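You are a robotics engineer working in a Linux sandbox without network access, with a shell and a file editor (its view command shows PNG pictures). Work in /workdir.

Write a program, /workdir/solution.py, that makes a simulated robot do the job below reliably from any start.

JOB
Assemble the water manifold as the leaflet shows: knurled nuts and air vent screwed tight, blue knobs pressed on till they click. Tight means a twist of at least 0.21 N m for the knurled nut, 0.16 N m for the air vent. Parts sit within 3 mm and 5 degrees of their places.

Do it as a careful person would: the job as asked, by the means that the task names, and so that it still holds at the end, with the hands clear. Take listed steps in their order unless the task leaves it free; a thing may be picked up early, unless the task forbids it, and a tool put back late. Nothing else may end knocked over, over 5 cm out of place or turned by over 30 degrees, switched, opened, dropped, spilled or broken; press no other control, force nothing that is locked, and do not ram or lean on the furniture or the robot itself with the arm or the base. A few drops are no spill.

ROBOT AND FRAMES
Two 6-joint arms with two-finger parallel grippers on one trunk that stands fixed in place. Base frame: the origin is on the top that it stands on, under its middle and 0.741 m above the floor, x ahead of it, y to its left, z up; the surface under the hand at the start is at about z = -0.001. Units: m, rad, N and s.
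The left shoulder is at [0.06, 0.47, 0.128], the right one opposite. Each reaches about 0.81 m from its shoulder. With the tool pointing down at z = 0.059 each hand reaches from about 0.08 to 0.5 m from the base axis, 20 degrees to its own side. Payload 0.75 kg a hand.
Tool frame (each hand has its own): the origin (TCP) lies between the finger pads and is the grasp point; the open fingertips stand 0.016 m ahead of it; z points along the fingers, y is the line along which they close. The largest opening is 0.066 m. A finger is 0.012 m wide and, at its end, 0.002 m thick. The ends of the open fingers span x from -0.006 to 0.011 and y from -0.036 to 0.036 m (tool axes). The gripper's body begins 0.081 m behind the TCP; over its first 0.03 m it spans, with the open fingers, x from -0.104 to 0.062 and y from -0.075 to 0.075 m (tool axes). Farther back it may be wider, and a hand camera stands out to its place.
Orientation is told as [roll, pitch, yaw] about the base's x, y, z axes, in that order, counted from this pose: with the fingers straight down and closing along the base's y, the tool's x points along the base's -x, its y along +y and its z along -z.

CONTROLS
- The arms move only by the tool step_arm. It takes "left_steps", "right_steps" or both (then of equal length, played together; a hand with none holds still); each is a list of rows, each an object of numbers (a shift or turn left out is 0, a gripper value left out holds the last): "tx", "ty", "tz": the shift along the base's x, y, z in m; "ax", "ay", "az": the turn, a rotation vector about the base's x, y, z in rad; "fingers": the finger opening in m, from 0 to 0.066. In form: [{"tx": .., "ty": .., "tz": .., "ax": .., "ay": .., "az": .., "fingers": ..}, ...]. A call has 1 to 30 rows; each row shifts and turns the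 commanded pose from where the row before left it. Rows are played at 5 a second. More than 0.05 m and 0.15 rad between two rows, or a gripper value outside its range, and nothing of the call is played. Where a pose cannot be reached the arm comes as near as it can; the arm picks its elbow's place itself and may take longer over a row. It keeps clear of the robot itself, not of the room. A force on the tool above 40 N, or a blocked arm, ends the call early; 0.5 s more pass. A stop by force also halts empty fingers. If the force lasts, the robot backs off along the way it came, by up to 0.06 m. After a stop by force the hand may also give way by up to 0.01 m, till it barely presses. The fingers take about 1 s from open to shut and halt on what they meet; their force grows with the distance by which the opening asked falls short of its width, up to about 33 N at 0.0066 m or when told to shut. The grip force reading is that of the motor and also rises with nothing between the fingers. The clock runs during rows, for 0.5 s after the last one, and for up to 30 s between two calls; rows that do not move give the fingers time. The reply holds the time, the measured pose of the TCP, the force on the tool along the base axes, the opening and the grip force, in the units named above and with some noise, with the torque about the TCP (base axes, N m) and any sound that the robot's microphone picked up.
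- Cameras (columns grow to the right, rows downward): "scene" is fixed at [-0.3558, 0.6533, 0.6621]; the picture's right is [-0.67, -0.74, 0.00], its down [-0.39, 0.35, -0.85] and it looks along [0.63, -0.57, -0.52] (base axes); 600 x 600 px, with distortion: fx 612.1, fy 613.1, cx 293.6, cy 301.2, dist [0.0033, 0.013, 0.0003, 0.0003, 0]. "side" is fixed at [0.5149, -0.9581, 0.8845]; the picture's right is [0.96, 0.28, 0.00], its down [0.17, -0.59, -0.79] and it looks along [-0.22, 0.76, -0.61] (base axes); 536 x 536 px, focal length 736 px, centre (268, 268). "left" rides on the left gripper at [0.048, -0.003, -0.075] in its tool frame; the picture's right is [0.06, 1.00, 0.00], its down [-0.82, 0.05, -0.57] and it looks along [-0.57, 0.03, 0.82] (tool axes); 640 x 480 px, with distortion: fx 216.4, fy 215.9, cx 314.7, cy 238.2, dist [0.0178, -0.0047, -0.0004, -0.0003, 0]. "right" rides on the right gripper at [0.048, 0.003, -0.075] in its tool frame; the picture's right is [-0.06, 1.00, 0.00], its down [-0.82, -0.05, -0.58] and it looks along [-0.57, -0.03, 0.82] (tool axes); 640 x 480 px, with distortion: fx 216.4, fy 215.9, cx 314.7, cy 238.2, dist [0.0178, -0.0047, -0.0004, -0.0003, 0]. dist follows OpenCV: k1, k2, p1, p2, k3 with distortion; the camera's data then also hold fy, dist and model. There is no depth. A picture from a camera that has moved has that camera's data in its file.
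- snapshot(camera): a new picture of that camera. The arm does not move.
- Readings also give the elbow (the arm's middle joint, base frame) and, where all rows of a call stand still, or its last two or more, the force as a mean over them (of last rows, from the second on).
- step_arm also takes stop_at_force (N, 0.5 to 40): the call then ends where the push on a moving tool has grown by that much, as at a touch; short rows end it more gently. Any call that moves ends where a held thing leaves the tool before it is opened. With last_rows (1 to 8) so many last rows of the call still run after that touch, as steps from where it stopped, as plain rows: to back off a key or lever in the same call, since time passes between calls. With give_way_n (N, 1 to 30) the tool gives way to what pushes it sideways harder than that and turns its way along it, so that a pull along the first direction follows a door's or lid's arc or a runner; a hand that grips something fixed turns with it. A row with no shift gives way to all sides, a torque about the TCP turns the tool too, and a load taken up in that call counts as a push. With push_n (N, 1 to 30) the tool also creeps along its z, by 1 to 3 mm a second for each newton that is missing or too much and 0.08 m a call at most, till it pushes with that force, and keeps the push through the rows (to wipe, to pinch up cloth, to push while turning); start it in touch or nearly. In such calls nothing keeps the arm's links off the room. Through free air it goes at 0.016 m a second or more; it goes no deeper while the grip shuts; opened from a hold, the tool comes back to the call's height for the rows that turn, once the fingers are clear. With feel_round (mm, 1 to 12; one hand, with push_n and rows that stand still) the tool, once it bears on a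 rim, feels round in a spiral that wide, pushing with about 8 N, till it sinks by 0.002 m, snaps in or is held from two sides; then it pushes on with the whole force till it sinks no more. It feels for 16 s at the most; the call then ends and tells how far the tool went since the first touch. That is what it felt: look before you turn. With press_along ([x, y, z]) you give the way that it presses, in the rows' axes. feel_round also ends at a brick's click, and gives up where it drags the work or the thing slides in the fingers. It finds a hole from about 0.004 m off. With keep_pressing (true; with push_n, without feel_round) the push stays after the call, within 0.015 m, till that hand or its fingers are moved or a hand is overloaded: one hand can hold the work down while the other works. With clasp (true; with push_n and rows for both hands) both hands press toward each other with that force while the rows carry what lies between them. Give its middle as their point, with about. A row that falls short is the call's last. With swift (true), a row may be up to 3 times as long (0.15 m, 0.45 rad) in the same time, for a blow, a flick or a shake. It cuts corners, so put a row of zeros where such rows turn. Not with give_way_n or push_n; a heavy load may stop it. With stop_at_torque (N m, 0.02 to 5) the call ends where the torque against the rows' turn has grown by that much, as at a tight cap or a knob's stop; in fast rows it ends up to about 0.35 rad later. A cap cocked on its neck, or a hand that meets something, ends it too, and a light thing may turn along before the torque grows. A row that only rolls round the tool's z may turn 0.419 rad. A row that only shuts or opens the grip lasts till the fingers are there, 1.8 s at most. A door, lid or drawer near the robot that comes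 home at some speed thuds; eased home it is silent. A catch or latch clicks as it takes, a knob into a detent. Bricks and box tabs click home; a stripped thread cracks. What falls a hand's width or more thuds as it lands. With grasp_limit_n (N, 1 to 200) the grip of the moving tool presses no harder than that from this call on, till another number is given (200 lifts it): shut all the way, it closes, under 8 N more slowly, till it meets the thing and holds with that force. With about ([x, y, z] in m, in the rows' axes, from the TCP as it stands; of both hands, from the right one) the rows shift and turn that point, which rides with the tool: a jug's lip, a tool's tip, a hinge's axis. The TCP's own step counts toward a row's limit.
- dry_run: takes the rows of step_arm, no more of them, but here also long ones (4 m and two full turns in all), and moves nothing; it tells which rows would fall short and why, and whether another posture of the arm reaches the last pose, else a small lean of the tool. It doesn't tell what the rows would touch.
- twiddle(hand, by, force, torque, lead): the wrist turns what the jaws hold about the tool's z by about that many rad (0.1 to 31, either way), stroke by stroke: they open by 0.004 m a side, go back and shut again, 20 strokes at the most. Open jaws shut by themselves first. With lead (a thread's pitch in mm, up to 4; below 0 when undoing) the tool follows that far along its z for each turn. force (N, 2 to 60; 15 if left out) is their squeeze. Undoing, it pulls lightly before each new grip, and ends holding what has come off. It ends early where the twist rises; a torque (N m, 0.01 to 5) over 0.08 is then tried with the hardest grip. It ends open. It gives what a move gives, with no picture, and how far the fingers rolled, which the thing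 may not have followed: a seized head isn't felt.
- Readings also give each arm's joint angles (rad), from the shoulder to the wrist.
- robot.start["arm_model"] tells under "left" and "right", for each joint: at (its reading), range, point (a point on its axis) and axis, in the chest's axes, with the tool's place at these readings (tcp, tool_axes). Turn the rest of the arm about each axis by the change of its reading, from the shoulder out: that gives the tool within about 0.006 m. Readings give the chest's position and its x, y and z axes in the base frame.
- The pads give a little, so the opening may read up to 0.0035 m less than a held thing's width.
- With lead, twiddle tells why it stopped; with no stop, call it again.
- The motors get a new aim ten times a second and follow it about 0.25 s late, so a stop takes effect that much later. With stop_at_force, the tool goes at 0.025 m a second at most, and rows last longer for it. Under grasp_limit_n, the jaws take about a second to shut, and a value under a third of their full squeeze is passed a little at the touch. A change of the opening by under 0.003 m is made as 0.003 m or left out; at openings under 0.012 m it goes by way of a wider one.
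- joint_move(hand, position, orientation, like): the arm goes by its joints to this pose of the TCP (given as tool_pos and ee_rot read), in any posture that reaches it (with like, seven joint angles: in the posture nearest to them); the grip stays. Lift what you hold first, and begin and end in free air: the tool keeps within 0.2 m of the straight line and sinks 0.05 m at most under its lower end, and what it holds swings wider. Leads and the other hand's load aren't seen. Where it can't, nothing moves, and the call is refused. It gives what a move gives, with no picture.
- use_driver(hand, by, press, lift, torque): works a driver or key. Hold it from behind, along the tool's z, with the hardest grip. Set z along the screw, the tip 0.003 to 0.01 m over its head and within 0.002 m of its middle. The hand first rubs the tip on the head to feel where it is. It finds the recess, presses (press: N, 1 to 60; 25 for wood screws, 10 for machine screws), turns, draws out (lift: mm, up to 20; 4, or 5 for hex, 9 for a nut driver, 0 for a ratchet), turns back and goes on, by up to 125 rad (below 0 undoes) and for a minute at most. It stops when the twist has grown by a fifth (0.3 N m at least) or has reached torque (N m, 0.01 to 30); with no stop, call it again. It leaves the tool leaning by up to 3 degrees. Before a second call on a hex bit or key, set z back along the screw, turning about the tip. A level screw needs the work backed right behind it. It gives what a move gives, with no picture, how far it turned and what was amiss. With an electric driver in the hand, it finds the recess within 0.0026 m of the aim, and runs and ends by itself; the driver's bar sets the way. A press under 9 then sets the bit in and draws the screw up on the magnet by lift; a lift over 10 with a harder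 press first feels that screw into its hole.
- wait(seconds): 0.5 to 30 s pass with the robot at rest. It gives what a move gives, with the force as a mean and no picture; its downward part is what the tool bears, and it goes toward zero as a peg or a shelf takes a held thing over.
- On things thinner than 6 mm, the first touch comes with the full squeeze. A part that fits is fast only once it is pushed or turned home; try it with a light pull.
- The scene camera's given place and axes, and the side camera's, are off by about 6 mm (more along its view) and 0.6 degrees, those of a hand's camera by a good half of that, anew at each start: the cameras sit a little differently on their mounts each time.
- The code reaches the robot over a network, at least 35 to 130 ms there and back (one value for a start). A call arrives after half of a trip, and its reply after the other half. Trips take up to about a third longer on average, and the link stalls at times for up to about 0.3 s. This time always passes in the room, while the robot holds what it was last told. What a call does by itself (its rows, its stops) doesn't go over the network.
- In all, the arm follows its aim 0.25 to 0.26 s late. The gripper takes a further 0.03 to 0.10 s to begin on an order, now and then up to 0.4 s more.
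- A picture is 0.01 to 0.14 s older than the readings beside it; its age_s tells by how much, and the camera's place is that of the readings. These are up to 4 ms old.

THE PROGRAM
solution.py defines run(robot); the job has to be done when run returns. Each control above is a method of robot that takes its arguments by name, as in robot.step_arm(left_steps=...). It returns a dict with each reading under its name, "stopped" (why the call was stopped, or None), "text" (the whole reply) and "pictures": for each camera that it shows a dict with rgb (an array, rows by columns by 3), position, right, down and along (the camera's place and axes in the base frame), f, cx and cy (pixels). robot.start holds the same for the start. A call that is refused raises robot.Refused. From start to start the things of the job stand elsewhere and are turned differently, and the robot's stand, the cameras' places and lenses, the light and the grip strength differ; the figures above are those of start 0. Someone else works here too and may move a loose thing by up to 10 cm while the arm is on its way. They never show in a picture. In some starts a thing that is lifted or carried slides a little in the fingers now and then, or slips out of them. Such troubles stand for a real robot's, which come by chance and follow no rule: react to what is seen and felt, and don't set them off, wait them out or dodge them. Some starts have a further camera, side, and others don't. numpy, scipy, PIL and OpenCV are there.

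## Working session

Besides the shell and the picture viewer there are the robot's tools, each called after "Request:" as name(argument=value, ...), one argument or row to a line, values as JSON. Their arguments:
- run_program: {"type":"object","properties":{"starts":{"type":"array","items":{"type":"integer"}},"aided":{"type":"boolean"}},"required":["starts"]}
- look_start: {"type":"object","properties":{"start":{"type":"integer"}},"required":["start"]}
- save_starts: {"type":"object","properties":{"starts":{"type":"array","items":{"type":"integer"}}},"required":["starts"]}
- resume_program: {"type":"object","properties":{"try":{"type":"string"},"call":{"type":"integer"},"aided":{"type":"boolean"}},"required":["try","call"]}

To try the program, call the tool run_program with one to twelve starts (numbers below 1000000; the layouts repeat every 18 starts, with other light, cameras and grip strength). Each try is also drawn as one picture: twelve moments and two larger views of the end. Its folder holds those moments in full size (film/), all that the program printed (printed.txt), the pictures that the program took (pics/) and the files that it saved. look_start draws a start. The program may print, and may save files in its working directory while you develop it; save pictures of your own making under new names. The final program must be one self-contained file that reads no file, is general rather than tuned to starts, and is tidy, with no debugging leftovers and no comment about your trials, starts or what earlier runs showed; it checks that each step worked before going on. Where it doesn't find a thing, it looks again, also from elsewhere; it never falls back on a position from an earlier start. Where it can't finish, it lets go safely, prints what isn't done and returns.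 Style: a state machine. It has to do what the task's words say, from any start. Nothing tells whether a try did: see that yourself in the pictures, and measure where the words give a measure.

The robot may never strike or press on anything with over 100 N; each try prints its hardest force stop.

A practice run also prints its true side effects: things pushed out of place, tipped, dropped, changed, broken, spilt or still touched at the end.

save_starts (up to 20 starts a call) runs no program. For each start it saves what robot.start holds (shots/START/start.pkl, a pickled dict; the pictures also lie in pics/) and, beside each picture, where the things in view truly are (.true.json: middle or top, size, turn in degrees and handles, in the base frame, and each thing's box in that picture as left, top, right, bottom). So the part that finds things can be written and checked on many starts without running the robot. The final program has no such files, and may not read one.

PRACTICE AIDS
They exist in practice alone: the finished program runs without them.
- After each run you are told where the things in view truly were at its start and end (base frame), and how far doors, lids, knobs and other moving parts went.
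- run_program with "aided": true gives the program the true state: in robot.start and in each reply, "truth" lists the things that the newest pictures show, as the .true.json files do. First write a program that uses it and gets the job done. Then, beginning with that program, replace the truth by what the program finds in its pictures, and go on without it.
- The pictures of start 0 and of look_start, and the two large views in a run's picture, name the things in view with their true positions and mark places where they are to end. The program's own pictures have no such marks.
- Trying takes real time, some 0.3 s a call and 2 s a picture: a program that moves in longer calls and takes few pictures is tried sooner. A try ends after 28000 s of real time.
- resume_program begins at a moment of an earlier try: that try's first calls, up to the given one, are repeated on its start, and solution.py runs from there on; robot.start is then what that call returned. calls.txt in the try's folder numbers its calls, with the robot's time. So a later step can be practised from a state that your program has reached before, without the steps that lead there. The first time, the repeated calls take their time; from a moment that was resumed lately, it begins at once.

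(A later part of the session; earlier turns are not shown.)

Request:
run_program(
  starts=[1059,1060,1061,1062,1063,1064,1065,1066,1067,1068,1069,1070],
)

```text
start 1059: the program ran to its end; ended at 1225 s after 628 calls; force stops 0; side effects: none; picture: runs/042_start1059/film.png
truly, at the start (base frame, m): valve insert middle [0.036, 0.072, 0.009], turned 78.0 degrees; valve insert middle [0.112, 0.161, 0.031], turned -140.0 degrees; valve insert middle [0.223, 0.165, 0.031], turned -103.0 degrees; valve insert middle [0.302, 0.062, 0.031], turned 36.0 degrees; knurled nut middle [0.294, 0.139, 0.016], turned -103.0 degrees; valve knob middle [0.031, -0.301, 0.017], turned 175.0 degrees; knurled nut middle [0.313, -0.014, 0.016], turned 24.0 degrees; valve knob middle [0.178, -0.341, 0.017], turned -74.0 degrees; knurled nut middle [0.362, 0.123, 0.016], turned -103.0 degrees; valve knob middle [0.309, -0.344, 0.016], turned -147.0 degrees; knurled nut middle [0.408, 0.076, 0.013], turned -177.0 degrees; valve knob middle [0.267, -0.173, 0.017], turned -142.0 degrees; air vent middle [0.235, -0.35, 0.034], turned -103.0 degrees; water manifold board middle [0.206, -0.093, 0.008], turned -103.0 degrees; manifold bar middle [0.137, -0.078, 0.04], turned -103.0 degrees; water manifold leaflet middle [0.53, 0.007, 0.133], turned -103.0 degrees
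truly, at the end (base frame, m): valve insert middle [0.147, -0.037, 0.081], turned 71.0 degrees; valve insert middle [0.12, -0.153, 0.081], turned -137.0 degrees; valve insert middle [0.161, 0.022, 0.081], turned -66.0 degrees; valve insert middle [0.134, -0.094, 0.081], turned -48.0 degrees; knurled nut middle [0.16, 0.022, 0.072], turned -76.0 degrees; valve knob middle [0.161, 0.022, 0.101], turned 91.0 degrees; knurled nut middle [0.133, -0.095, 0.072], turned -56.0 degrees; valve knob middle [0.134, -0.094, 0.101], turned -109.0 degrees; knurled nut middle [0.147, -0.036, 0.072], turned -55.0 degrees; valve knob middle [0.147, -0.037, 0.101], turned -151.0 degrees; knurled nut middle [0.12, -0.153, 0.072], turned 44.0 degrees; valve knob middle [0.12, -0.153, 0.101], turned 150.0 degrees; air vent middle [0.107, -0.208, 0.087], turned -138.0 degrees; folded teal t-shirt middle [0.349, -0.594, 0.035], turned 78.0 degrees; teal t-shirt middle [0.448, -0.326, 0.032], its own corners (two of the hem, then the upper outer ends) [[0.526, -0.339, 0.001], [0.454, -0.331, 0.001], [0.421, -0.219, 0.001], [0.484, -0.413, 0.001]], the middle of its top edge [0.371, -0.285, 0.005], 20% lying open; folded teal t-shirt middle [0.349, -0.589, 0.014], turned 76.0 degrees
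knurled nut: twisted with 0.41 N m
knurled nut: twisted with 0.38 N m
knurled nut: twisted with 0.43 N m
knurled nut: twisted with 0.39 N m
air vent: twisted with 0.33 N m
The manifold is assembled.

start 1060: the program ran to its end; ended at 1142 s after 620 calls; force stops 0; side effects: none; picture: runs/042_start1060/film.png
truly, at the start (base frame, m): valve insert middle [0.086, 0.236, 0.031], turned -76.0 degrees; valve insert middle [0.124, 0.172, 0.031], turned -132.0 degrees; valve insert middle [0.063, 0.182, 0.031], turned -38.0 degrees; valve insert middle [0.357, 0.224, 0.023], turned 157.0 degrees; knurled nut middle [0.195, 0.266, 0.016], turned 147.0 degrees; valve knob middle [0.231, -0.21, 0.017], turned 91.0 degrees; knurled nut middle [0.268, 0.103, 0.016], turned -73.0 degrees; valve knob middle [0.306, -0.225, 0.017], turned -76.0 degrees; knurled nut middle [0.312, 0.286, 0.016], turned -55.0 degrees; valve knob middle [0.341, 0.115, 0.017], turned 155.0 degrees; knurled nut middle [0.318, 0.029, 0.016], turned -13.0 degrees; valve knob middle [0.358, -0.038, 0.017], turned 22.0 degrees; air vent middle [0.388, -0.204, 0.034], turned -76.0 degrees; water manifold board middle [0.246, 0.013, 0.008], turned -76.0 degrees; manifold bar middle [0.178, -0.005, 0.04], turned -76.0 degrees; water manifold leaflet middle [0.497, 0.246, 0.133], turned -77.0 degrees
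truly, at the end (base frame, m): valve insert middle [0.155, 0.091, 0.081], turned 22.0 degrees; valve insert middle [0.185, -0.025, 0.081], turned -40.0 degrees; valve insert middle [0.17, 0.033, 0.081], turned 66.0 degrees; valve insert middle [0.199, -0.083, 0.081], turned -84.0 degrees; knurled nut middle [0.155, 0.091, 0.072], turned -146.0 degrees; valve knob middle [0.185, -0.025, 0.101], turned 10.0 degrees; knurled nut middle [0.199, -0.083, 0.072], turned 43.0 degrees; valve knob middle [0.199, -0.083, 0.101], turned -64.0 degrees; knurled nut middle [0.185, -0.025, 0.072], turned 3.0 degrees; valve knob middle [0.155, 0.091, 0.101], turned -118.0 degrees; knurled nut middle [0.17, 0.033, 0.072], turned -2.0 degrees; valve knob middle [0.17, 0.033, 0.101], turned 8.0 degrees; air vent middle [0.213, -0.137, 0.087], turned -89.0 degrees; water manifold leaflet middle [0.497, 0.246, 0.133], turned -77.0 degrees; folded teal t-shirt middle [0.601, -0.37, 0.035], turned 105.0 degrees; folded teal t-shirt middle [0.598, -0.365, 0.014], turned 103.0 degrees
knurled nut: twisted with 0.39 N m
knurled nut: twisted with 0.38 N m
knurled nut: twisted with 0.38 N m
knurled nut: twisted with 0.40 N m
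air vent: twisted with 0.33 N m
The manifold is assembled.

start 1061: the program ran to its end; ended at 1020 s after 538 calls; force stops 0; side effects: none; picture: runs/042_start1061/film.png
truly, at the start (base frame, m): valve insert middle [0.174, 0.296, 0.025], turned -85.0 degrees; valve insert middle [0.145, 0.076, 0.025], turned -73.0 degrees; valve insert middle [0.234, 0.301, 0.025], turned -85.0 degrees; valve insert middle [0.246, 0.261, 0.025], turned 99.0 degrees; knurled nut middle [0.295, 0.311, 0.011], turned -50.0 degrees; valve knob middle [0.336, -0.194, 0.012], turned -85.0 degrees; knurled nut middle [0.38, 0.064, 0.011], turned 108.0 degrees; valve knob middle [0.175, -0.209, 0.012], turned -110.0 degrees; knurled nut middle [0.379, 0.305, 0.011], turned -85.0 degrees; valve knob middle [0.435, 0.17, 0.012], turned 157.0 degrees; knurled nut middle [0.349, 0.15, 0.011], turned -36.0 degrees; valve knob middle [0.306, 0.083, 0.012], turned 96.0 degrees; air vent middle [0.248, -0.219, 0.018], turned -45.0 degrees; manifold bar middle [0.228, 0.043, 0.035], turned -85.0 degrees; water manifold board middle [0.297, 0.051, 0.003], turned -85.0 degrees; water manifold leaflet middle [0.583, 0.266, 0.127], turned -89.0 degrees
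truly, at the end (base frame, m): valve insert middle [0.219, 0.143, 0.076], turned -26.0 degrees; valve insert middle [0.235, -0.036, 0.076], turned -4.0 degrees; valve insert middle [0.224, 0.083, 0.076], turned -39.0 degrees; valve insert middle [0.23, 0.023, 0.076], turned 148.0 degrees; knurled nut middle [0.219, 0.143, 0.067], turned -20.0 degrees; valve knob middle [0.235, -0.036, 0.096], turned -97.0 degrees; knurled nut middle [0.235, -0.036, 0.067], turned 38.0 degrees; valve knob middle [0.23, 0.023, 0.096], turned 164.0 degrees; knurled nut middle [0.224, 0.083, 0.067], turned -32.0 degrees; valve knob middle [0.224, 0.083, 0.096], turned -34.0 degrees; knurled nut middle [0.229, 0.024, 0.067], turned 1.0 degrees; valve knob middle [0.219, 0.143, 0.096], turned -72.0 degrees; air vent middle [0.24, -0.092, 0.081], turned 116.0 degrees; folded teal t-shirt middle [0.589, -0.382, 0.03], turned 96.0 degrees; water manifold leaflet middle [0.583, 0.266, 0.127], turned -89.0 degrees; folded teal t-shirt middle [0.587, -0.376, 0.009], turned 95.0 degrees
knurled nut: twisted with 0.38 N m
knurled nut: twisted with 0.40 N m
knurled nut: twisted with 0.38 N m
knurled nut: twisted with 0.40 N m
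air vent: twisted with 0.36 N m
The manifold is assembled.

start 1062: the program ran to its end; ended at 1015 s after 542 calls; force stops 0; side effects: none; picture: runs/042_start1062/film.png
truly, at the start (base frame, m): valve insert middle [0.127, 0.173, 0.022], turned 109.0 degrees; valve insert middle [0.133, 0.231, 0.022], turned 121.0 degrees; valve insert middle [0.221, 0.234, 0.022], turned 24.0 degrees; valve insert middle [0.36, 0.173, 0.022], turned -142.0 degrees; knurled nut middle [0.322, 0.239, 0.007], turned -83.0 degrees; valve knob middle [0.177, -0.259, 0.009], turned -93.0 degrees; knurled nut middle [0.377, 0.039, 0.007], turned -35.0 degrees; valve knob middle [0.252, -0.263, 0.009], turned -93.0 degrees; knurled nut middle [0.41, 0.2, 0.007], turned 103.0 degrees; valve knob middle [0.294, 0.051, 0.009], turned 16.0 degrees; knurled nut middle [0.385, -0.047, 0.007], turned 39.0 degrees; valve knob middle [0.322, -0.029, 0.009], turned 38.0 degrees; air vent middle [0.089, -0.209, 0.01], turned -160.0 degrees; manifold bar middle [0.195, -0.016, 0.031], turned -93.0 degrees; water manifold board middle [0.265, -0.019, -0.001], turned -93.0 degrees; water manifold leaflet middle [0.576, 0.218, 0.124], turned -94.0 degrees
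truly, at the end (base frame, m): valve insert middle [0.195, -0.036, 0.072], turned -169.0 degrees; valve insert middle [0.201, 0.084, 0.072], turned -172.0 degrees; valve insert middle [0.198, 0.024, 0.072], turned 76.0 degrees; valve insert middle [0.191, -0.095, 0.072], turned 116.0 degrees; knurled nut middle [0.201, 0.085, 0.063], turned -53.0 degrees; valve knob middle [0.198, 0.024, 0.093], turned -139.0 degrees; knurled nut middle [0.198, 0.025, 0.063], turned 21.0 degrees; valve knob middle [0.195, -0.036, 0.093], turned -137.0 degrees; knurled nut middle [0.194, -0.035, 0.063], turned 173.0 degrees; valve knob middle [0.201, 0.084, 0.093], turned 18.0 degrees; knurled nut middle [0.191, -0.095, 0.063], turned -53.0 degrees; valve knob middle [0.191, -0.095, 0.093], turned -15.0 degrees; air vent middle [0.188, -0.151, 0.078], turned 170.0 degrees; folded teal t-shirt middle [0.49, -0.49, 0.026], turned 88.0 degrees; folded teal t-shirt middle [0.489, -0.484, 0.005], turned 86.0 degrees; linen tray middle [0.49, -0.487, -0.003], turned 87.0 degrees
knurled nut: twisted with 0.41 N m
knurled nut: twisted with 0.39 N m
knurled nut: twisted with 0.39 N m
knurled nut: twisted with 0.40 N m
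air vent: twisted with 0.33 N m
The manifold is assembled.

start 1063: the program ran to its end; ended at 1134 s after 565 calls; force stops 0; side effects: none; picture: runs/042_start1063/film.png
truly, at the start (base frame, m): valve insert middle [0.161, 0.254, 0.029], turned -99.0 degrees; valve insert middle [0.185, 0.199, 0.029], turned -172.0 degrees; valve insert middle [0.22, 0.245, 0.029], turned -99.0 degrees; valve insert middle [0.246, 0.172, 0.029], turned 170.0 degrees; knurled nut middle [0.111, 0.23, 0.014], turned 86.0 degrees; valve knob middle [0.1, -0.23, 0.016], turned 173.0 degrees; knurled nut middle [0.368, -0.026, 0.014], turned 148.0 degrees; valve knob middle [0.035, -0.218, 0.014], turned -128.0 degrees; knurled nut middle [0.4, 0.216, 0.014], turned 68.0 degrees; valve knob middle [0.261, -0.109, 0.016], turned 88.0 degrees; knurled nut middle [0.382, 0.085, 0.014], turned -74.0 degrees; valve knob middle [0.248, -0.001, 0.016], turned 147.0 degrees; air vent middle [0.193, -0.177, 0.021], turned 129.0 degrees; teal t-shirt middle [0.48, -0.228, 0.03], its own corners (two of the hem, then the upper outer ends) [[0.559, -0.235, 0.0], [0.486, -0.232, -0.001], [0.446, -0.123, -0.001], [0.523, -0.312, -0.001]], the middle of its top edge [0.4, -0.193, 0.003], 20% lying open; water manifold leaflet middle [0.563, 0.139, 0.131], turned -99.0 degrees; water manifold board middle [0.222, -0.013, 0.006], turned -99.0 degrees
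truly, at the end (base frame, m): valve insert middle [0.141, -0.082, 0.079], turned -168.0 degrees; valve insert middle [0.159, 0.035, 0.079], turned -67.0 degrees; valve insert middle [0.15, -0.024, 0.079], turned -119.0 degrees; knurled nut middle [0.168, 0.095, 0.07], turned 150.0 degrees; valve knob middle [0.159, 0.035, 0.1], turned 167.0 degrees; knurled nut middle [0.141, -0.083, 0.07], turned -152.0 degrees; valve knob middle [0.141, -0.082, 0.1], turned 70.0 degrees; knurled nut middle [0.159, 0.036, 0.07], turned 115.0 degrees; valve knob middle [0.15, -0.024, 0.1], turned 5.0 degrees; knurled nut middle [0.15, -0.023, 0.07], turned -33.0 degrees; valve knob middle [0.168, 0.095, 0.1], turned 177.0 degrees; air vent middle [0.133, -0.138, 0.085], turned -161.0 degrees; folded teal t-shirt middle [0.402, -0.503, 0.033], turned 82.0 degrees; folded teal t-shirt middle [0.401, -0.497, 0.012], turned 81.0 degrees; linen tray middle [0.402, -0.5, 0.004], turned 81.0 degrees; teal t-shirt middle [0.48, -0.228, 0.03], its own corners (two of the hem, then the upper outer ends) [[0.559, -0.235, 0.0], [0.486, -0.232, -0.001], [0.446, -0.123, -0.001], [0.523, -0.312, -0.001]], the middle of its top edge [0.4, -0.193, 0.003], 20% lying open
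knurled nut: twisted with 0.40 N m
knurled nut: twisted with 0.39 N m
knurled nut: twisted with 0.42 N m
knurled nut: twisted with 0.41 N m
air vent: twisted with 0.36 N m
The manifold is assembled.

start 1064: the program ran to its end; ended at 1334 s after 658 calls; force stops 0; side effects: none; picture: runs/042_start1064/film.png
truly, at the start (base frame, m): valve insert middle [0.079, 0.154, 0.021], turned 12.0 degrees; valve insert middle [0.163, 0.217, 0.029], turned -41.0 degrees; valve insert middle [0.075, -0.059, 0.007], turned 96.0 degrees; valve insert middle [0.345, 0.059, 0.029], turned 168.0 degrees; knurled nut middle [0.258, 0.271, 0.014], turned -79.0 degrees; valve knob middle [0.202, -0.215, 0.015], turned 128.0 degrees; knurled nut middle [0.398, 0.176, 0.013], turned 24.0 degrees; valve knob middle [0.356, -0.214, 0.015], turned -177.0 degrees; knurled nut middle [0.335, 0.268, 0.014], turned 92.0 degrees; valve knob middle [0.419, 0.09, 0.013], turned -44.0 degrees; knurled nut middle [0.339, -0.01, 0.014], turned 151.0 degrees; valve knob middle [0.273, 0.117, 0.015], turned -122.0 degrees; air vent middle [0.403, -0.199, 0.032], turned -79.0 degrees; manifold bar middle [0.203, 0.009, 0.038], turned -79.0 degrees; water manifold board middle [0.271, 0.024, 0.006], turned -79.0 degrees; water manifold leaflet middle [0.551, 0.276, 0.13], turned -79.0 degrees
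truly, at the end (base frame, m): valve insert middle [0.197, 0.05, 0.079], turned 80.0 degrees; valve insert middle [0.185, 0.109, 0.079], turned 25.0 degrees; valve insert middle [0.22, -0.067, 0.079], turned -32.0 degrees; valve insert middle [0.208, -0.009, 0.079], turned -142.0 degrees; knurled nut middle [0.185, 0.11, 0.07], turned -35.0 degrees; valve knob middle [0.197, 0.05, 0.099], turned 133.0 degrees; knurled nut middle [0.22, -0.067, 0.07], turned 114.0 degrees; valve knob middle [0.208, -0.009, 0.099], turned 157.0 degrees; knurled nut middle [0.196, 0.051, 0.07], turned 141.0 degrees; valve knob middle [0.185, 0.109, 0.099], turned 106.0 degrees; knurled nut middle [0.208, -0.008, 0.07], turned 120.0 degrees; valve knob middle [0.22, -0.067, 0.099], turned -54.0 degrees; air vent middle [0.23, -0.122, 0.084], turned -99.0 degrees; water manifold leaflet middle [0.551, 0.276, 0.13], turned -79.0 degrees; folded teal t-shirt middle [0.606, -0.376, 0.033], turned 102.0 degrees; folded teal t-shirt middle [0.604, -0.371, 0.012], turned 100.0 degrees
knurled nut: twisted with 0.40 N m
pick: the fingers missed the knurled nut
knurled nut: twisted with 0.38 N m
knurled nut: twisted with 0.39 N m
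knurled nut: twisted with 0.44 N m
air vent: twisted with 0.43 N m
The manifold is assembled.

start 1065: the program ran to its end; ended at 1198 s after 623 calls; force stops 0; side effects: none; picture: runs/042_start1065/film.png
truly, at the start (base frame, m): valve insert middle [0.123, 0.147, 0.028], turned 141.0 degrees; valve insert middle [0.178, 0.172, 0.028], turned -102.0 degrees; valve insert middle [0.078, 0.248, 0.006], turned -104.0 degrees; valve insert middle [0.365, 0.103, 0.028], turned -92.0 degrees; knurled nut middle [0.32, 0.191, 0.013], turned -102.0 degrees; valve knob middle [0.21, -0.301, 0.014], turned -64.0 degrees; knurled nut middle [0.254, -0.111, 0.013], turned 128.0 degrees; valve knob middle [0.031, -0.261, 0.013], turned 76.0 degrees; knurled nut middle [0.439, 0.18, 0.012], turned -125.0 degrees; valve knob middle [0.255, -0.042, 0.014], turned -9.0 degrees; knurled nut middle [0.359, 0.007, 0.013], turned -160.0 degrees; valve knob middle [0.353, -0.102, 0.014], turned 117.0 degrees; air vent middle [0.31, -0.293, 0.02], turned 169.0 degrees; water manifold leaflet middle [0.577, 0.072, 0.13], turned -104.0 degrees; water manifold board middle [0.235, -0.041, 0.005], turned -102.0 degrees; manifold bar middle [0.167, -0.028, 0.037], turned -102.0 degrees
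truly, at the end (base frame, m): valve insert middle [0.151, -0.106, 0.078], turned 91.0 degrees; valve insert middle [0.164, -0.049, 0.078], turned -55.0 degrees; valve insert middle [0.19, 0.069, 0.078], turned 76.0 degrees; valve insert middle [0.177, 0.01, 0.078], turned -58.0 degrees; knurled nut middle [0.189, 0.069, 0.069], turned -106.0 degrees; valve knob middle [0.151, -0.106, 0.098], turned -118.0 degrees; knurled nut middle [0.151, -0.107, 0.069], turned 40.0 degrees; valve knob middle [0.177, 0.01, 0.098], turned -107.0 degrees; knurled nut middle [0.177, 0.011, 0.069], turned 169.0 degrees; valve knob middle [0.19, 0.069, 0.098], turned -57.0 degrees; knurled nut middle [0.164, -0.048, 0.069], turned -5.0 degrees; valve knob middle [0.164, -0.049, 0.098], turned 60.0 degrees; air vent middle [0.139, -0.161, 0.084], turned 156.0 degrees; folded teal t-shirt middle [0.386, -0.541, 0.032], turned 79.0 degrees; folded teal t-shirt middle [0.386, -0.535, 0.011], turned 77.0 degrees; linen tray middle [0.387, -0.538, 0.003], turned 78.0 degrees
knurled nut: twisted with 0.40 N m
knurled nut: twisted with 0.42 N m
knurled nut: twisted with 0.39 N m
knurled nut: twisted with 0.40 N m
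air vent: twisted with 0.34 N m
The manifold is assembled.

start 1066: the program ran to its end; ended at 1418 s after 701 calls; force stops 0; side effects: none; picture: runs/042_start1066/film.png
truly, at the start (base frame, m): valve insert middle [0.104, 0.095, 0.013], turned 1.0 degrees; valve insert middle [0.139, 0.183, 0.021], turned -140.0 degrees; valve insert middle [0.231, 0.214, 0.021], turned -11.0 degrees; valve insert middle [0.381, 0.09, 0.021], turned -46.0 degrees; knurled nut middle [0.31, 0.205, 0.006], turned 19.0 degrees; valve knob middle [0.374, -0.258, 0.008], turned -8.0 degrees; knurled nut middle [0.434, 0.045, 0.004], turned -158.0 degrees; valve knob middle [0.158, -0.255, 0.006], turned -117.0 degrees; knurled nut middle [0.358, 0.218, 0.006], turned -82.0 degrees; valve knob middle [0.446, -0.193, 0.008], turned -135.0 degrees; knurled nut middle [0.384, -0.026, 0.006], turned 122.0 degrees; valve knob middle [0.319, 0.101, 0.008], turned 135.0 degrees; air vent middle [0.295, -0.266, 0.013], turned 164.0 degrees; water manifold board middle [0.287, -0.039, -0.002], turned -82.0 degrees; manifold bar middle [0.217, -0.05, 0.03], turned -82.0 degrees; water manifold leaflet middle [0.566, 0.24, 0.123], turned -84.0 degrees
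truly, at the end (base frame, m): valve insert middle [0.228, -0.128, 0.072], turned -28.0 degrees; valve insert middle [0.206, 0.05, 0.072], turned -60.0 degrees; valve insert middle [0.213, -0.01, 0.072], turned 42.0 degrees; valve insert middle [0.221, -0.068, 0.072], turned 109.0 degrees; knurled nut middle [0.205, 0.051, 0.062], turned 22.0 degrees; valve knob middle [0.221, -0.068, 0.092], turned -35.0 degrees; knurled nut middle [0.228, -0.128, 0.062], turned 77.0 degrees; valve knob middle [0.213, -0.01, 0.092], turned 60.0 degrees; knurled nut middle [0.213, -0.009, 0.062], turned -37.0 degrees; valve knob middle [0.228, -0.128, 0.092], turned -127.0 degrees; knurled nut middle [0.22, -0.069, 0.062], turned -156.0 degrees; valve knob middle [0.206, 0.05, 0.092], turned -165.0 degrees; air vent middle [0.235, -0.184, 0.077], turned -153.0 degrees; water manifold leaflet middle [0.566, 0.24, 0.123], turned -84.0 degrees; folded teal t-shirt middle [0.596, -0.46, 0.026], turned 98.0 degrees; folded teal t-shirt middle [0.594, -0.454, 0.004], turned 97.0 degrees
approach: the valve insert is not seen clearly
approach: the valve insert is not seen clearly
knurled nut: twisted with 0.38 N m
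knurled nut: twisted with 0.39 N m
knurled nut: twisted with 0.38 N m
knurled nut: twisted with 0.39 N m
air vent: twisted with 0.33 N m
The manifold is assembled.

start 1067: the program ran to its end; ended at 1040 s after 561 calls; force stops 0; side effects: none; picture: runs/042_start1067/film.png
truly, at the start (base frame, m): valve insert middle [0.18, 0.317, 0.016], turned 38.0 degrees; valve insert middle [0.209, 0.257, 0.024], turned 122.0 degrees; valve insert middle [0.302, 0.319, 0.024], turned -90.0 degrees; valve insert middle [0.371, 0.126, 0.024], turned -132.0 degrees; knurled nut middle [0.392, 0.301, 0.009], turned 17.0 degrees; valve knob middle [0.259, -0.142, 0.01], turned 71.0 degrees; knurled nut middle [0.466, 0.184, 0.009], turned 36.0 degrees; valve knob middle [0.34, -0.181, 0.01], turned -90.0 degrees; knurled nut middle [0.506, 0.069, 0.005], turned -9.0 degrees; valve knob middle [0.361, 0.025, 0.01], turned -75.0 degrees; knurled nut middle [0.476, -0.087, 0.009], turned 52.0 degrees; valve knob middle [0.44, 0.085, 0.01], turned 93.0 degrees; air vent middle [0.425, -0.182, 0.027], turned -90.0 degrees; manifold bar middle [0.271, 0.063, 0.033], turned -90.0 degrees; water manifold board middle [0.341, 0.064, 0.001], turned -90.0 degrees; water manifold leaflet middle [0.651, 0.312, 0.125], turned -94.0 degrees
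truly, at the end (base frame, m): valve insert middle [0.274, 0.163, 0.074], turned 85.0 degrees; valve insert middle [0.273, 0.043, 0.074], turned -144.0 degrees; valve insert middle [0.273, 0.103, 0.074], turned -57.0 degrees; valve insert middle [0.273, -0.017, 0.074], turned -87.0 degrees; knurled nut middle [0.273, 0.043, 0.065], turned 17.0 degrees; valve knob middle [0.274, 0.163, 0.094], turned -168.0 degrees; knurled nut middle [0.273, 0.103, 0.065], turned 88.0 degrees; valve knob middle [0.273, -0.017, 0.094], turned -113.0 degrees; knurled nut middle [0.273, 0.163, 0.065], turned 139.0 degrees; valve knob middle [0.273, 0.103, 0.094], turned 11.0 degrees; knurled nut middle [0.273, -0.017, 0.065], turned -136.0 degrees; valve knob middle [0.273, 0.043, 0.094], turned 120.0 degrees; air vent middle [0.272, -0.073, 0.08], turned -123.0 degrees; folded teal t-shirt middle [0.589, -0.396, 0.028], turned 90.0 degrees; folded teal t-shirt middle [0.588, -0.39, 0.007], turned 89.0 degrees; linen tray middle [0.589, -0.393, -0.001], turned 90.0 degrees
knurled nut: twisted with 0.41 N m
knurled nut: twisted with 0.40 N m
knurled nut: twisted with 0.42 N m
knurled nut: twisted with 0.39 N m
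air vent: twisted with 0.34 N m
The manifold is assembled.

start 1068: the program ran to its end; ended at 1291 s after 654 calls; force stops 0; side effects: none; picture: runs/042_start1068/film.png
truly, at the start (base frame, m): valve insert middle [0.236, 0.239, 0.023], turned -33.0 degrees; valve insert middle [0.098, 0.225, 0.001], turned -88.0 degrees; valve insert middle [0.239, 0.162, 0.023], turned -10.0 degrees; valve insert middle [0.446, 0.077, 0.023], turned 62.0 degrees; knurled nut middle [0.319, 0.223, 0.008], turned 60.0 degrees; valve knob middle [0.215, -0.241, 0.01], turned -120.0 degrees; knurled nut middle [0.35, 0.094, 0.008], turned 167.0 degrees; valve knob middle [0.363, -0.267, 0.01], turned 148.0 degrees; knurled nut middle [0.46, 0.224, 0.005], turned -70.0 degrees; valve knob middle [0.345, -0.12, 0.01], turned -112.0 degrees; knurled nut middle [0.392, 0.188, 0.008], turned -98.0 degrees; valve knob middle [0.378, 0.042, 0.01], turned -178.0 degrees; air vent middle [0.071, -0.157, 0.007], turned 2.0 degrees; manifold bar middle [0.239, -0.024, 0.032], turned -88.0 degrees; water manifold board middle [0.309, -0.021, 0.0], turned -88.0 degrees; water manifold leaflet middle [0.62, 0.223, 0.125], turned -88.0 degrees
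truly, at the end (base frame, m): valve insert middle [0.238, 0.018, 0.073], turned 21.0 degrees; valve insert middle [0.236, 0.078, 0.073], turned 95.0 degrees; valve insert middle [0.242, -0.101, 0.073], turned 152.0 degrees; valve insert middle [0.24, -0.041, 0.073], turned -33.0 degrees; knurled nut middle [0.235, 0.078, 0.064], turned 101.0 degrees; valve knob middle [0.238, 0.018, 0.094], turned -108.0 degrees; knurled nut middle [0.24, -0.042, 0.064], turned 128.0 degrees; valve knob middle [0.24, -0.041, 0.094], turned 129.0 degrees; knurled nut middle [0.242, -0.102, 0.064], turned 170.0 degrees; valve knob middle [0.242, -0.101, 0.094], turned -80.0 degrees; knurled nut middle [0.238, 0.018, 0.064], turned -52.0 degrees; valve knob middle [0.236, 0.078, 0.094], turned -122.0 degrees; air vent middle [0.244, -0.158, 0.079], turned 148.0 degrees; folded teal t-shirt middle [0.576, -0.469, 0.027], turned 93.0 degrees; folded teal t-shirt middle [0.574, -0.464, 0.006], turned 91.0 degrees; linen tray middle [0.575, -0.466, -0.002], turned 92.0 degrees
knurled nut: twisted with 0.39 N m
knurled nut: twisted with 0.44 N m
knurled nut: twisted with 0.39 N m
knurled nut: twisted with 0.40 N m
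air vent: twisted with 0.33 N m
The manifold is assembled.

start 1069: the program ran to its end; ended at 1107 s after 560 calls; force stops 0; side effects: none; picture: runs/042_start1069/film.png
truly, at the start (base frame, m): valve insert middle [0.12, 0.223, 0.029], turned -143.0 degrees; valve insert middle [0.1, 0.167, 0.021], turned 86.0 degrees; valve insert middle [0.181, 0.192, 0.029], turned -170.0 degrees; valve insert middle [0.377, 0.13, 0.029], turned 113.0 degrees; knurled nut middle [0.292, 0.241, 0.015], turned -87.0 degrees; valve knob middle [0.259, -0.257, 0.016], turned 66.0 degrees; knurled nut middle [0.313, 0.025, 0.015], turned -121.0 degrees; valve knob middle [0.126, -0.235, 0.015], turned 62.0 degrees; knurled nut middle [0.362, 0.245, 0.015], turned -87.0 degrees; valve knob middle [0.285, 0.083, 0.016], turned 21.0 degrees; knurled nut middle [0.372, -0.158, 0.015], turned -61.0 degrees; valve knob middle [0.311, 0.16, 0.016], turned 2.0 degrees; air vent middle [0.319, -0.234, 0.022], turned 166.0 degrees; manifold bar middle [0.2, -0.01, 0.039], turned -87.0 degrees; water manifold board middle [0.269, -0.005, 0.007], turned -87.0 degrees; water manifold leaflet middle [0.531, 0.266, 0.131], turned -85.0 degrees
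truly, at the end (base frame, m): valve insert middle [0.195, 0.089, 0.08], turned -73.0 degrees; valve insert middle [0.198, 0.029, 0.08], turned 161.0 degrees; valve insert middle [0.201, -0.031, 0.08], turned -127.0 degrees; valve insert middle [0.204, -0.09, 0.08], turned -6.0 degrees; knurled nut middle [0.195, 0.09, 0.071], turned -43.0 degrees; valve knob middle [0.201, -0.031, 0.1], turned -5.0 degrees; knurled nut middle [0.201, -0.03, 0.071], turned -60.0 degrees; valve knob middle [0.198, 0.029, 0.1], turned -122.0 degrees; knurled nut middle [0.198, 0.03, 0.071], turned -50.0 degrees; valve knob middle [0.204, -0.09, 0.1], turned 92.0 degrees; knurled nut middle [0.204, -0.09, 0.071], turned -111.0 degrees; valve knob middle [0.195, 0.089, 0.1], turned 63.0 degrees; air vent middle [0.207, -0.146, 0.085], turned -164.0 degrees; water manifold leaflet middle [0.531, 0.266, 0.131], turned -85.0 degrees; folded teal t-shirt middle [0.543, -0.45, 0.034], turned 94.0 degrees; folded teal t-shirt middle [0.541, -0.445, 0.013], turned 92.0 degrees
knurled nut: twisted with 0.38 N m
knurled nut: twisted with 0.45 N m
knurled nut: twisted with 0.39 N m
knurled nut: twisted with 0.42 N m
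air vent: twisted with 0.35 N m
The manifold is assembled.

start 1070: the program ran to its end; ended at 1233 s after 657 calls; force stops 0; side effects: none; picture: runs/042_start1070/film.png
truly, at the start (base frame, m): valve insert middle [0.377, 0.233, 0.025], turned -115.0 degrees; valve insert middle [0.224, 0.218, 0.025], turned -130.0 degrees; valve insert middle [0.327, 0.264, 0.025], turned -103.0 degrees; valve insert middle [0.314, 0.208, 0.025], turned -103.0 degrees; knurled nut middle [0.442, 0.235, 0.01], turned 144.0 degrees; valve knob middle [0.092, -0.198, 0.009], turned -60.0 degrees; knurled nut middle [0.432, 0.046, 0.01], turned -116.0 degrees; valve knob middle [0.174, -0.211, 0.012], turned -136.0 degrees; knurled nut middle [0.517, 0.22, 0.009], turned -48.0 degrees; valve knob middle [0.419, -0.152, 0.012], turned 20.0 degrees; knurled nut middle [0.357, -0.019, 0.01], turned 134.0 degrees; valve knob middle [0.386, 0.12, 0.012], turned 77.0 degrees; air vent middle [0.262, -0.222, 0.017], turned 163.0 degrees; manifold bar middle [0.239, 0.022, 0.034], turned -103.0 degrees; water manifold board middle [0.308, 0.007, 0.002], turned -103.0 degrees; water manifold leaflet middle [0.653, 0.13, 0.127], turned -102.0 degrees
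truly, at the end (base frame, m): valve insert middle [0.235, 0.003, 0.076], turned -98.0 degrees; valve insert middle [0.263, 0.12, 0.076], turned -90.0 degrees; valve insert middle [0.249, 0.062, 0.076], turned -90.0 degrees; valve insert middle [0.222, -0.054, 0.076], turned -67.0 degrees; knurled nut middle [0.249, 0.062, 0.066], turned 167.0 degrees; valve knob middle [0.222, -0.054, 0.096], turned 152.0 degrees; knurled nut middle [0.235, 0.004, 0.066], turned 148.0 degrees; valve knob middle [0.249, 0.062, 0.096], turned 65.0 degrees; knurled nut middle [0.263, 0.121, 0.066], turned 143.0 degrees; valve knob middle [0.235, 0.003, 0.096], turned -52.0 degrees; knurled nut middle [0.221, -0.055, 0.066], turned -151.0 degrees; valve knob middle [0.263, 0.12, 0.096], turned 95.0 degrees; air vent middle [0.208, -0.109, 0.081], turned -173.0 degrees; folded teal t-shirt middle [0.446, -0.496, 0.03], turned 77.0 degrees; folded teal t-shirt middle [0.446, -0.491, 0.008], turned 76.0 degrees; linen tray middle [0.446, -0.493, 0.0], turned 77.0 degrees
knurled nut: twisted with 0.40 N m
knurled nut: twisted with 0.38 N m
knurled nut: twisted with 0.39 N m
knurled nut: twisted with 0.38 N m
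air vent: twisted with 0.34 N m
The manifold is assembled.
```

View /workdir/runs/042_start1063/film.png

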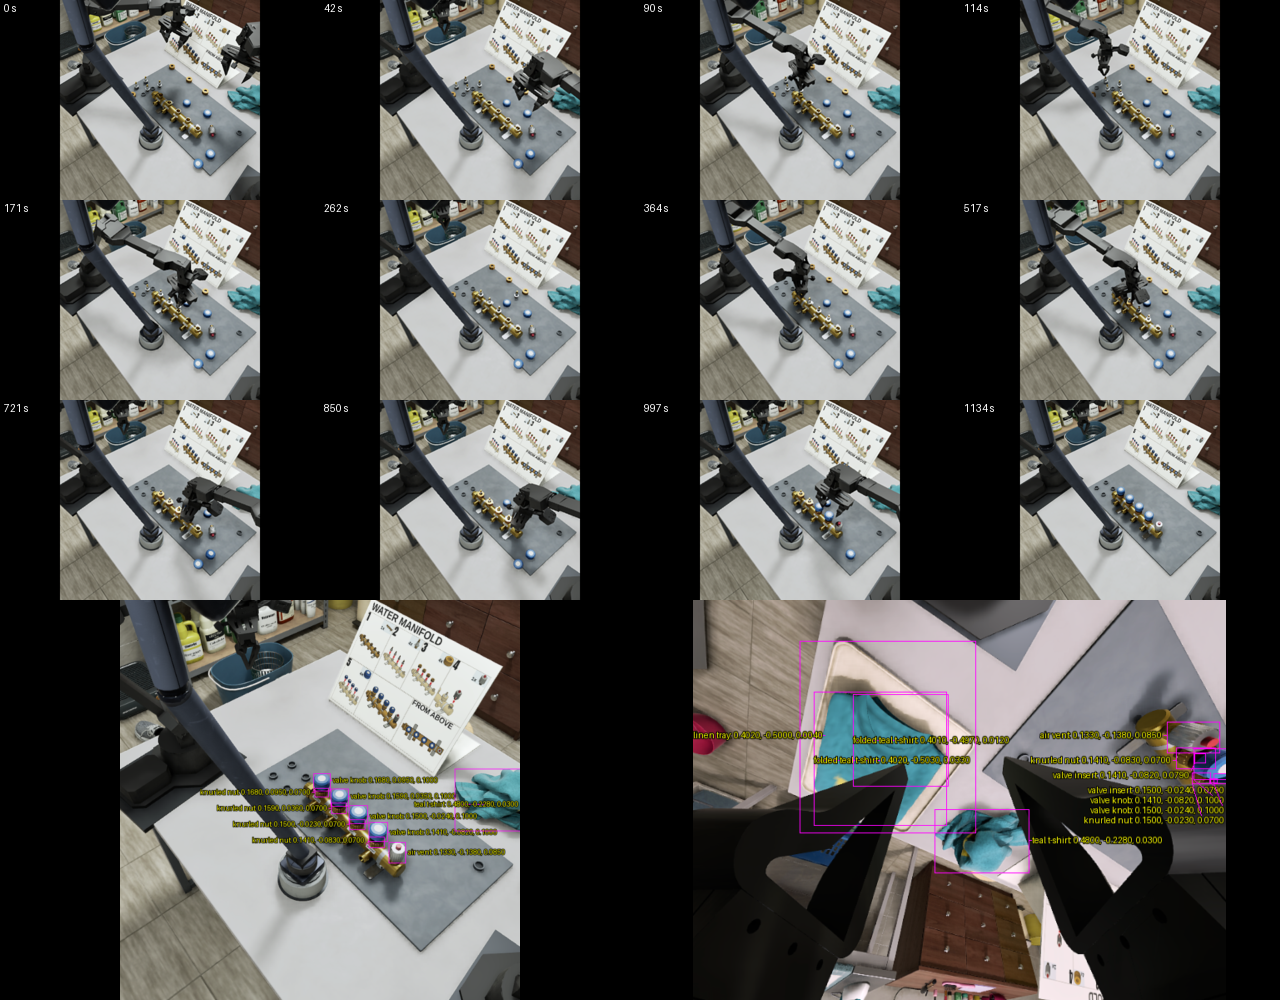

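View /workdir/runs/041_start1057/film.png

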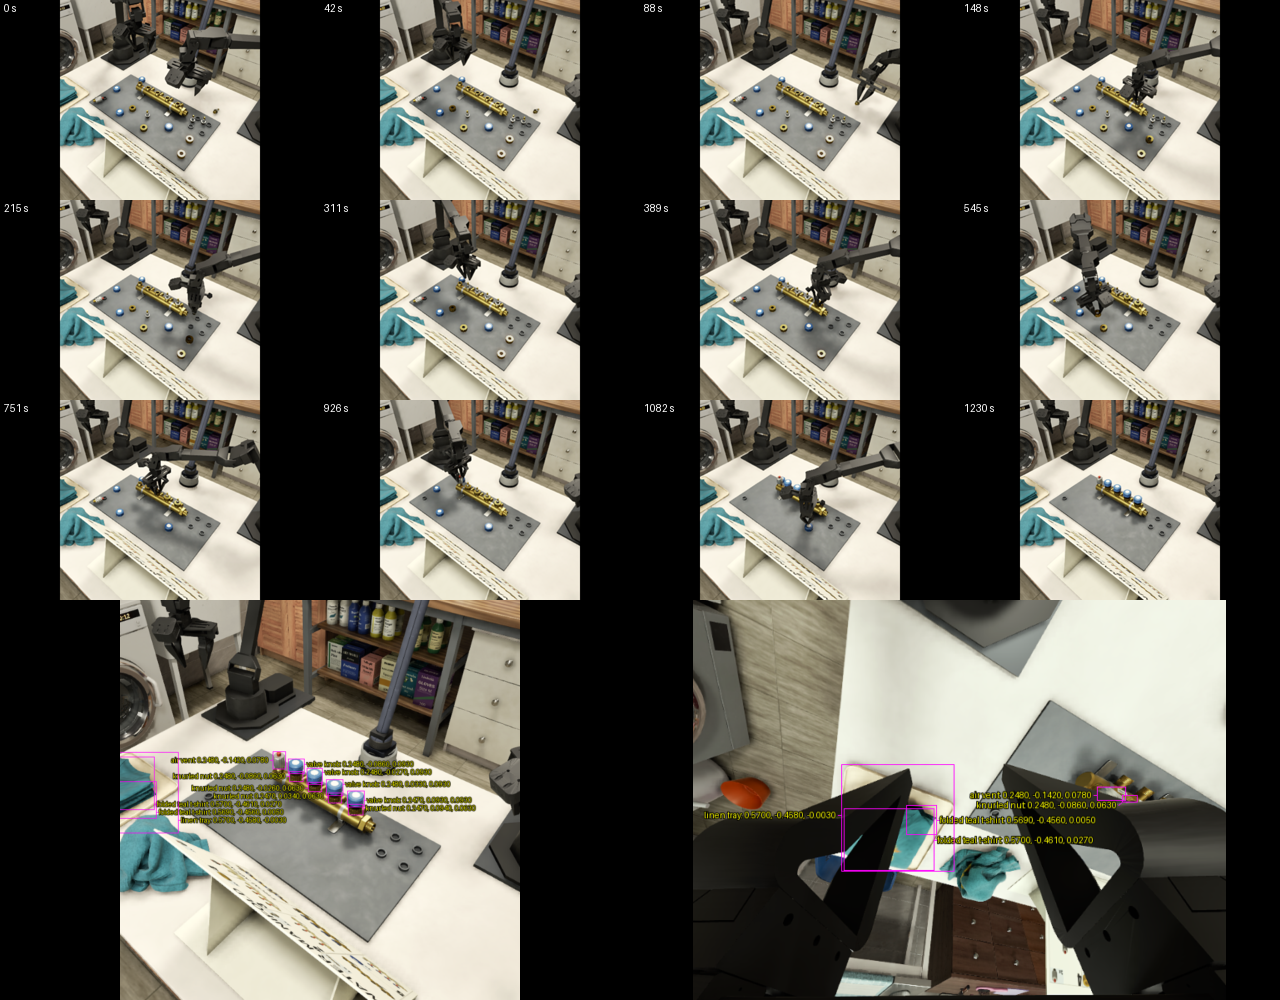

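```bash
cd /workdir && cmp solution.py final_c.py && echo same && cat odd.py | head -40; ls runs/042_start1063; for d in runs/041_* runs/042_*; do echo "== $d"; grep -v "twisted with\|is assembled" $d/printed.txt | head; grep -ic "thud\|crack" $d/calls.txt; done
```

```text
same
#!/usr/bin/env python3
"""odd.py RUNPREFIX : only the unusual lines of the dev logs"""
import sys,glob,re,numpy as np
from ana import readlog
vec=lambda s:np.array(s.replace('|','').split(),float)
for d in sorted(sum([glob.glob('runs/'+a+'*') for a in sys.argv[1:]],[])):
    print('#',d[5:]); out=[]; L=open(d+'/dev.txt').read().splitlines(); kind=''; ns=0; strokes=[]
    for i,l in enumerate(L):
        l=re.sub(' +',' ',l); w=l.split(' ')
        if len(w)<3: continue
        n,t=w[0],w[1]; B=re.findall(r'\[([-\d. |]+)\]',l); say=None
        ns=ns+1 if t=='settle' else ns if t=='>' else 0
        if t=='move':
            kind=re.search(r'move \w (.*?) \[',l).group(1)[-4:].strip(); mv=l
        elif t=='==' and w[2]=='PICK' and ('ASIDE' in mv or ' pitch 0' not in mv and kind not in('sert','vent')): say=' '.join(mv.split(' ')[2:]).replace('cost ','c').replace('pitch ','p')
        elif t=='settle' and ns==4:
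            e=vec(B[0])
            if np.hypot(*e[:2])>1.6 or abs(e[2])>3.5: say='unsettled '+B[0]
        elif t=='TROUBLE': say=l[len(n)+1:][:110]
        elif t=='again' and (float(w[5])<.4 or B and abs(vec(B[0])).max()>3): say=l[len(n)+1:][:75]
        elif t in('again:','gone','REFUSED'): say=l[len(n)+1:][:70]
        elif t=='held' and (float(w[2])<.38 or abs(vec(B[1])).max()>4.5 or len(B)>2 and abs(vec(B[2])).max()>3): say=l[len(n)+1:]
        elif t=='proud' and (vec(B[0])[2]>4.8 or abs(vec(B[0])[:2]).max()>2.5 or vec(B[0])[2]<-6.5): say='proud [%s] F[%s]'%(B[0],B[1])
        elif t=='stroke':
            strokes.append(float(w[2]))
            if abs(vec(B[0])[:2]).max()>2.5: say=l[len(n)+1:]
        elif t=='tighten':
            T=[float(x) for x in w[2:-2]]
            if len(T)>14 or len(T)<2 or max(T)>.55 or sum(strokes)<17: say='%s after %.1f'%(l[len(n)+1:],sum(strokes))
        elif t=='press' and w[2] not in('22','25'): say=l[len(n)+1:]
        elif t=='CHECK':
            strokes=[]
            if float(w[4])<.55 or (abs(float(w[8]))>2.5 and kind!='vent') or int(w[9])>3: say=l[len(n)+1:]
        elif t=='>' and 'stopped' in l and 'torque grew' not in l and 'it sank' not in l: say=re.sub(r'.*hand\): ','STOP ',l)[:60]
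        elif t=='route' and int(w[4])>=100: say=l[len(n)+1:]
        if say: print(n,kind,say)
calls.txt
film
film.png
pics
printed.txt
solution.py
== runs/041_start1056
0
== runs/041_start1057
put_on: the right arm did not get through (stopped in row 6 (right hand): the held thing left the tool; the commanded pose is now the measured one)
check: the air vent is not on its port
0
== runs/041_start1058
0
== runs/042_start1059
0
== runs/042_start1060
0
== runs/042_start1061
0
== runs/042_start1062
0
== runs/042_start1063
0
== runs/042_start1064
pick: the fingers missed the knurled nut
0
== runs/042_start1065
0
== runs/042_start1066
approach: the valve insert is not seen clearly
approach: the valve insert is not seen clearly
0
== runs/042_start1067
0
== runs/042_start1068
0
== runs/042_start1069
0
== runs/042_start1070
0
```

```bash
cd /workdir && head -5 runs/041_start1057/calls.txt | cut -c1-250; grep -n -i "left the tool\|stopped" runs/041_start1057/calls.txt | cut -c1-200 | head -20; ls runs/041_start1057/pics | wc -l; ls runs/041_start1057/pics | grep png | tr '\n' ' ' | cut -c1-4000; echo; cat mont.py | head -30
```

```text
1 0.8 s joint_move
2 4.8 s step_arm
3 5.6 s joint_move
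4 7.1 s step_arm
5 7.2 s snapshot
140
000_left.png 000_right.png 000_scene.png 000_side.png 006_right.png 012_left.png 014_left.png 017_left.png 019_left.png 025_right.png 027_right.png 030_right.png 037_left.png 055_left.png 069_left.png 084_left.png 087_left.png 101_left.png 113_left.png 116_left.png 129_left.png 141_left.png 149_right.png 160_right.png 180_right.png 186_left.png 197_left.png 239_left.png 241_left.png 251_left.png 294_left.png 300_right.png 302_right.png 304_right.png 317_right.png 327_right.png 337_right.png 380_right.png 387_left.png 396_left.png 440_left.png 446_right.png 462_right.png 464_right.png 467_right.png 469_right.png 471_right.png 477_left.png 479_left.png 481_left.png 483_left.png 489_right.png 500_right.png 508_right.png 511_right.png 556_right.png 559_right.png 569_right.png 580_right.png 582_right.png 595_right.png 605_right.png 611_left.png 620_left.png 632_left.png 638_right.png 652_right.png 664_left.png 677_left.png 688_left.png 

#!/usr/bin/env python3
"""mont.py out cols scale [crop=x0,y0,x1,y1] files...  -> labelled montage"""
import sys,cv2,numpy as np,os
def montage(ims,cols,labels=None):
    h=max(i.shape[0] for i in ims); w=max(i.shape[1] for i in ims)
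    rows=(len(ims)+cols-1)//cols
    out=np.zeros((rows*h,cols*w,3),np.uint8)
    for k,i in enumerate(ims):
        y,x=k//cols*h,k%cols*w
        out[y:y+i.shape[0],x:x+i.shape[1]]=i
        if labels:
            cv2.putText(out,labels[k],(x+3,y+13),0,0.45,(0,0,0),3); cv2.putText(out,labels[k],(x+3,y+13),0,0.45,(0,255,255),1)
    return out
if __name__=='__main__':
    out,cols,sc=sys.argv[1],int(sys.argv[2]),float(sys.argv[3]); fs=sys.argv[4:]; crop=None
    if fs[0].startswith('crop='): crop=list(map(int,fs[0][5:].split(','))); fs=fs[1:]
    ims=[]
    for f in fs:
        i=cv2.imread(f)
        if crop: i=i[crop[1]:crop[3],crop[0]:crop[2]]
        ims.append(cv2.resize(i,None,fx=sc,fy=sc,interpolation=cv2.INTER_CUBIC if sc>1 else cv2.INTER_AREA))
    cv2.imwrite(out,montage(ims,cols,[os.path.basename(f)[:-4] for f in fs]))
```

```bash
cd /workdir && grep -n -i "open(\|pickle\|truth\|debug\|dev\b\|imwrite\|trial\|start [0-9]\|TODO\|earlier run" solution.py | head; grep -n "^import\|^from" solution.py; grep -n "print(" solution.py; python3 -m pyflakes solution.py 2>&1 | head; awk 'length>120' solution.py | wc -l; sed -n 1,40p solution.py
```

```text
6:from copy import copy
7:from dataclasses import dataclass
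8:from enum import Enum, auto
9:from functools import cached_property
10:from itertools import product
12:import cv2
13:import numpy as np
14:from scipy.spatial.transform import Rotation
1493:                print(f"{state.name.lower()}: {trouble}")
1499:            print(f"Not done: the {seat.kind.name} at {seat.middle[1] / MM:+.0f} mm along the bar.")
1501:            print("The manifold is assembled.")
1828:        print(f"{kind.name}: twisted with {firmest:.2f} N m")
python3.13: No module named pyflakes
0
"""Assembles the water manifold in the leaflet's order: valve inserts, knurled nuts, air vent, knobs.

Everything is found with the hand cameras, by fitting the things' shapes to the pictures. The same fits
correct the arms' readings. The state machine that does the work is the class Job at the end.
"""
from copy import copy
from dataclasses import dataclass
from enum import Enum, auto
from functools import cached_property
from itertools import product

import cv2
import numpy as np
from scipy.spatial.transform import Rotation

MM = 1e-3
DEG = np.pi / 180
EX, EY, EZ = np.eye(3)


# ---------------------------------------------------------------- poses

def unit(v):
    v = np.asarray(v, float)
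    return v / np.maximum(np.linalg.norm(v, axis=-1, keepdims=True), 1e-12)


def length(v):
    return float(np.linalg.norm(v))


def turn(rotvec):
    rotvec = np.asarray(rotvec, float)
    return Rotation.from_rotvec(rotvec.reshape(-1, 3)).as_matrix().reshape(rotvec.shape + (3,))


def spin(axis, by):
    """The pose, or the poses, turned about the axis by that much."""
    return frame(turn(np.multiply.outer(by, axis)))
```

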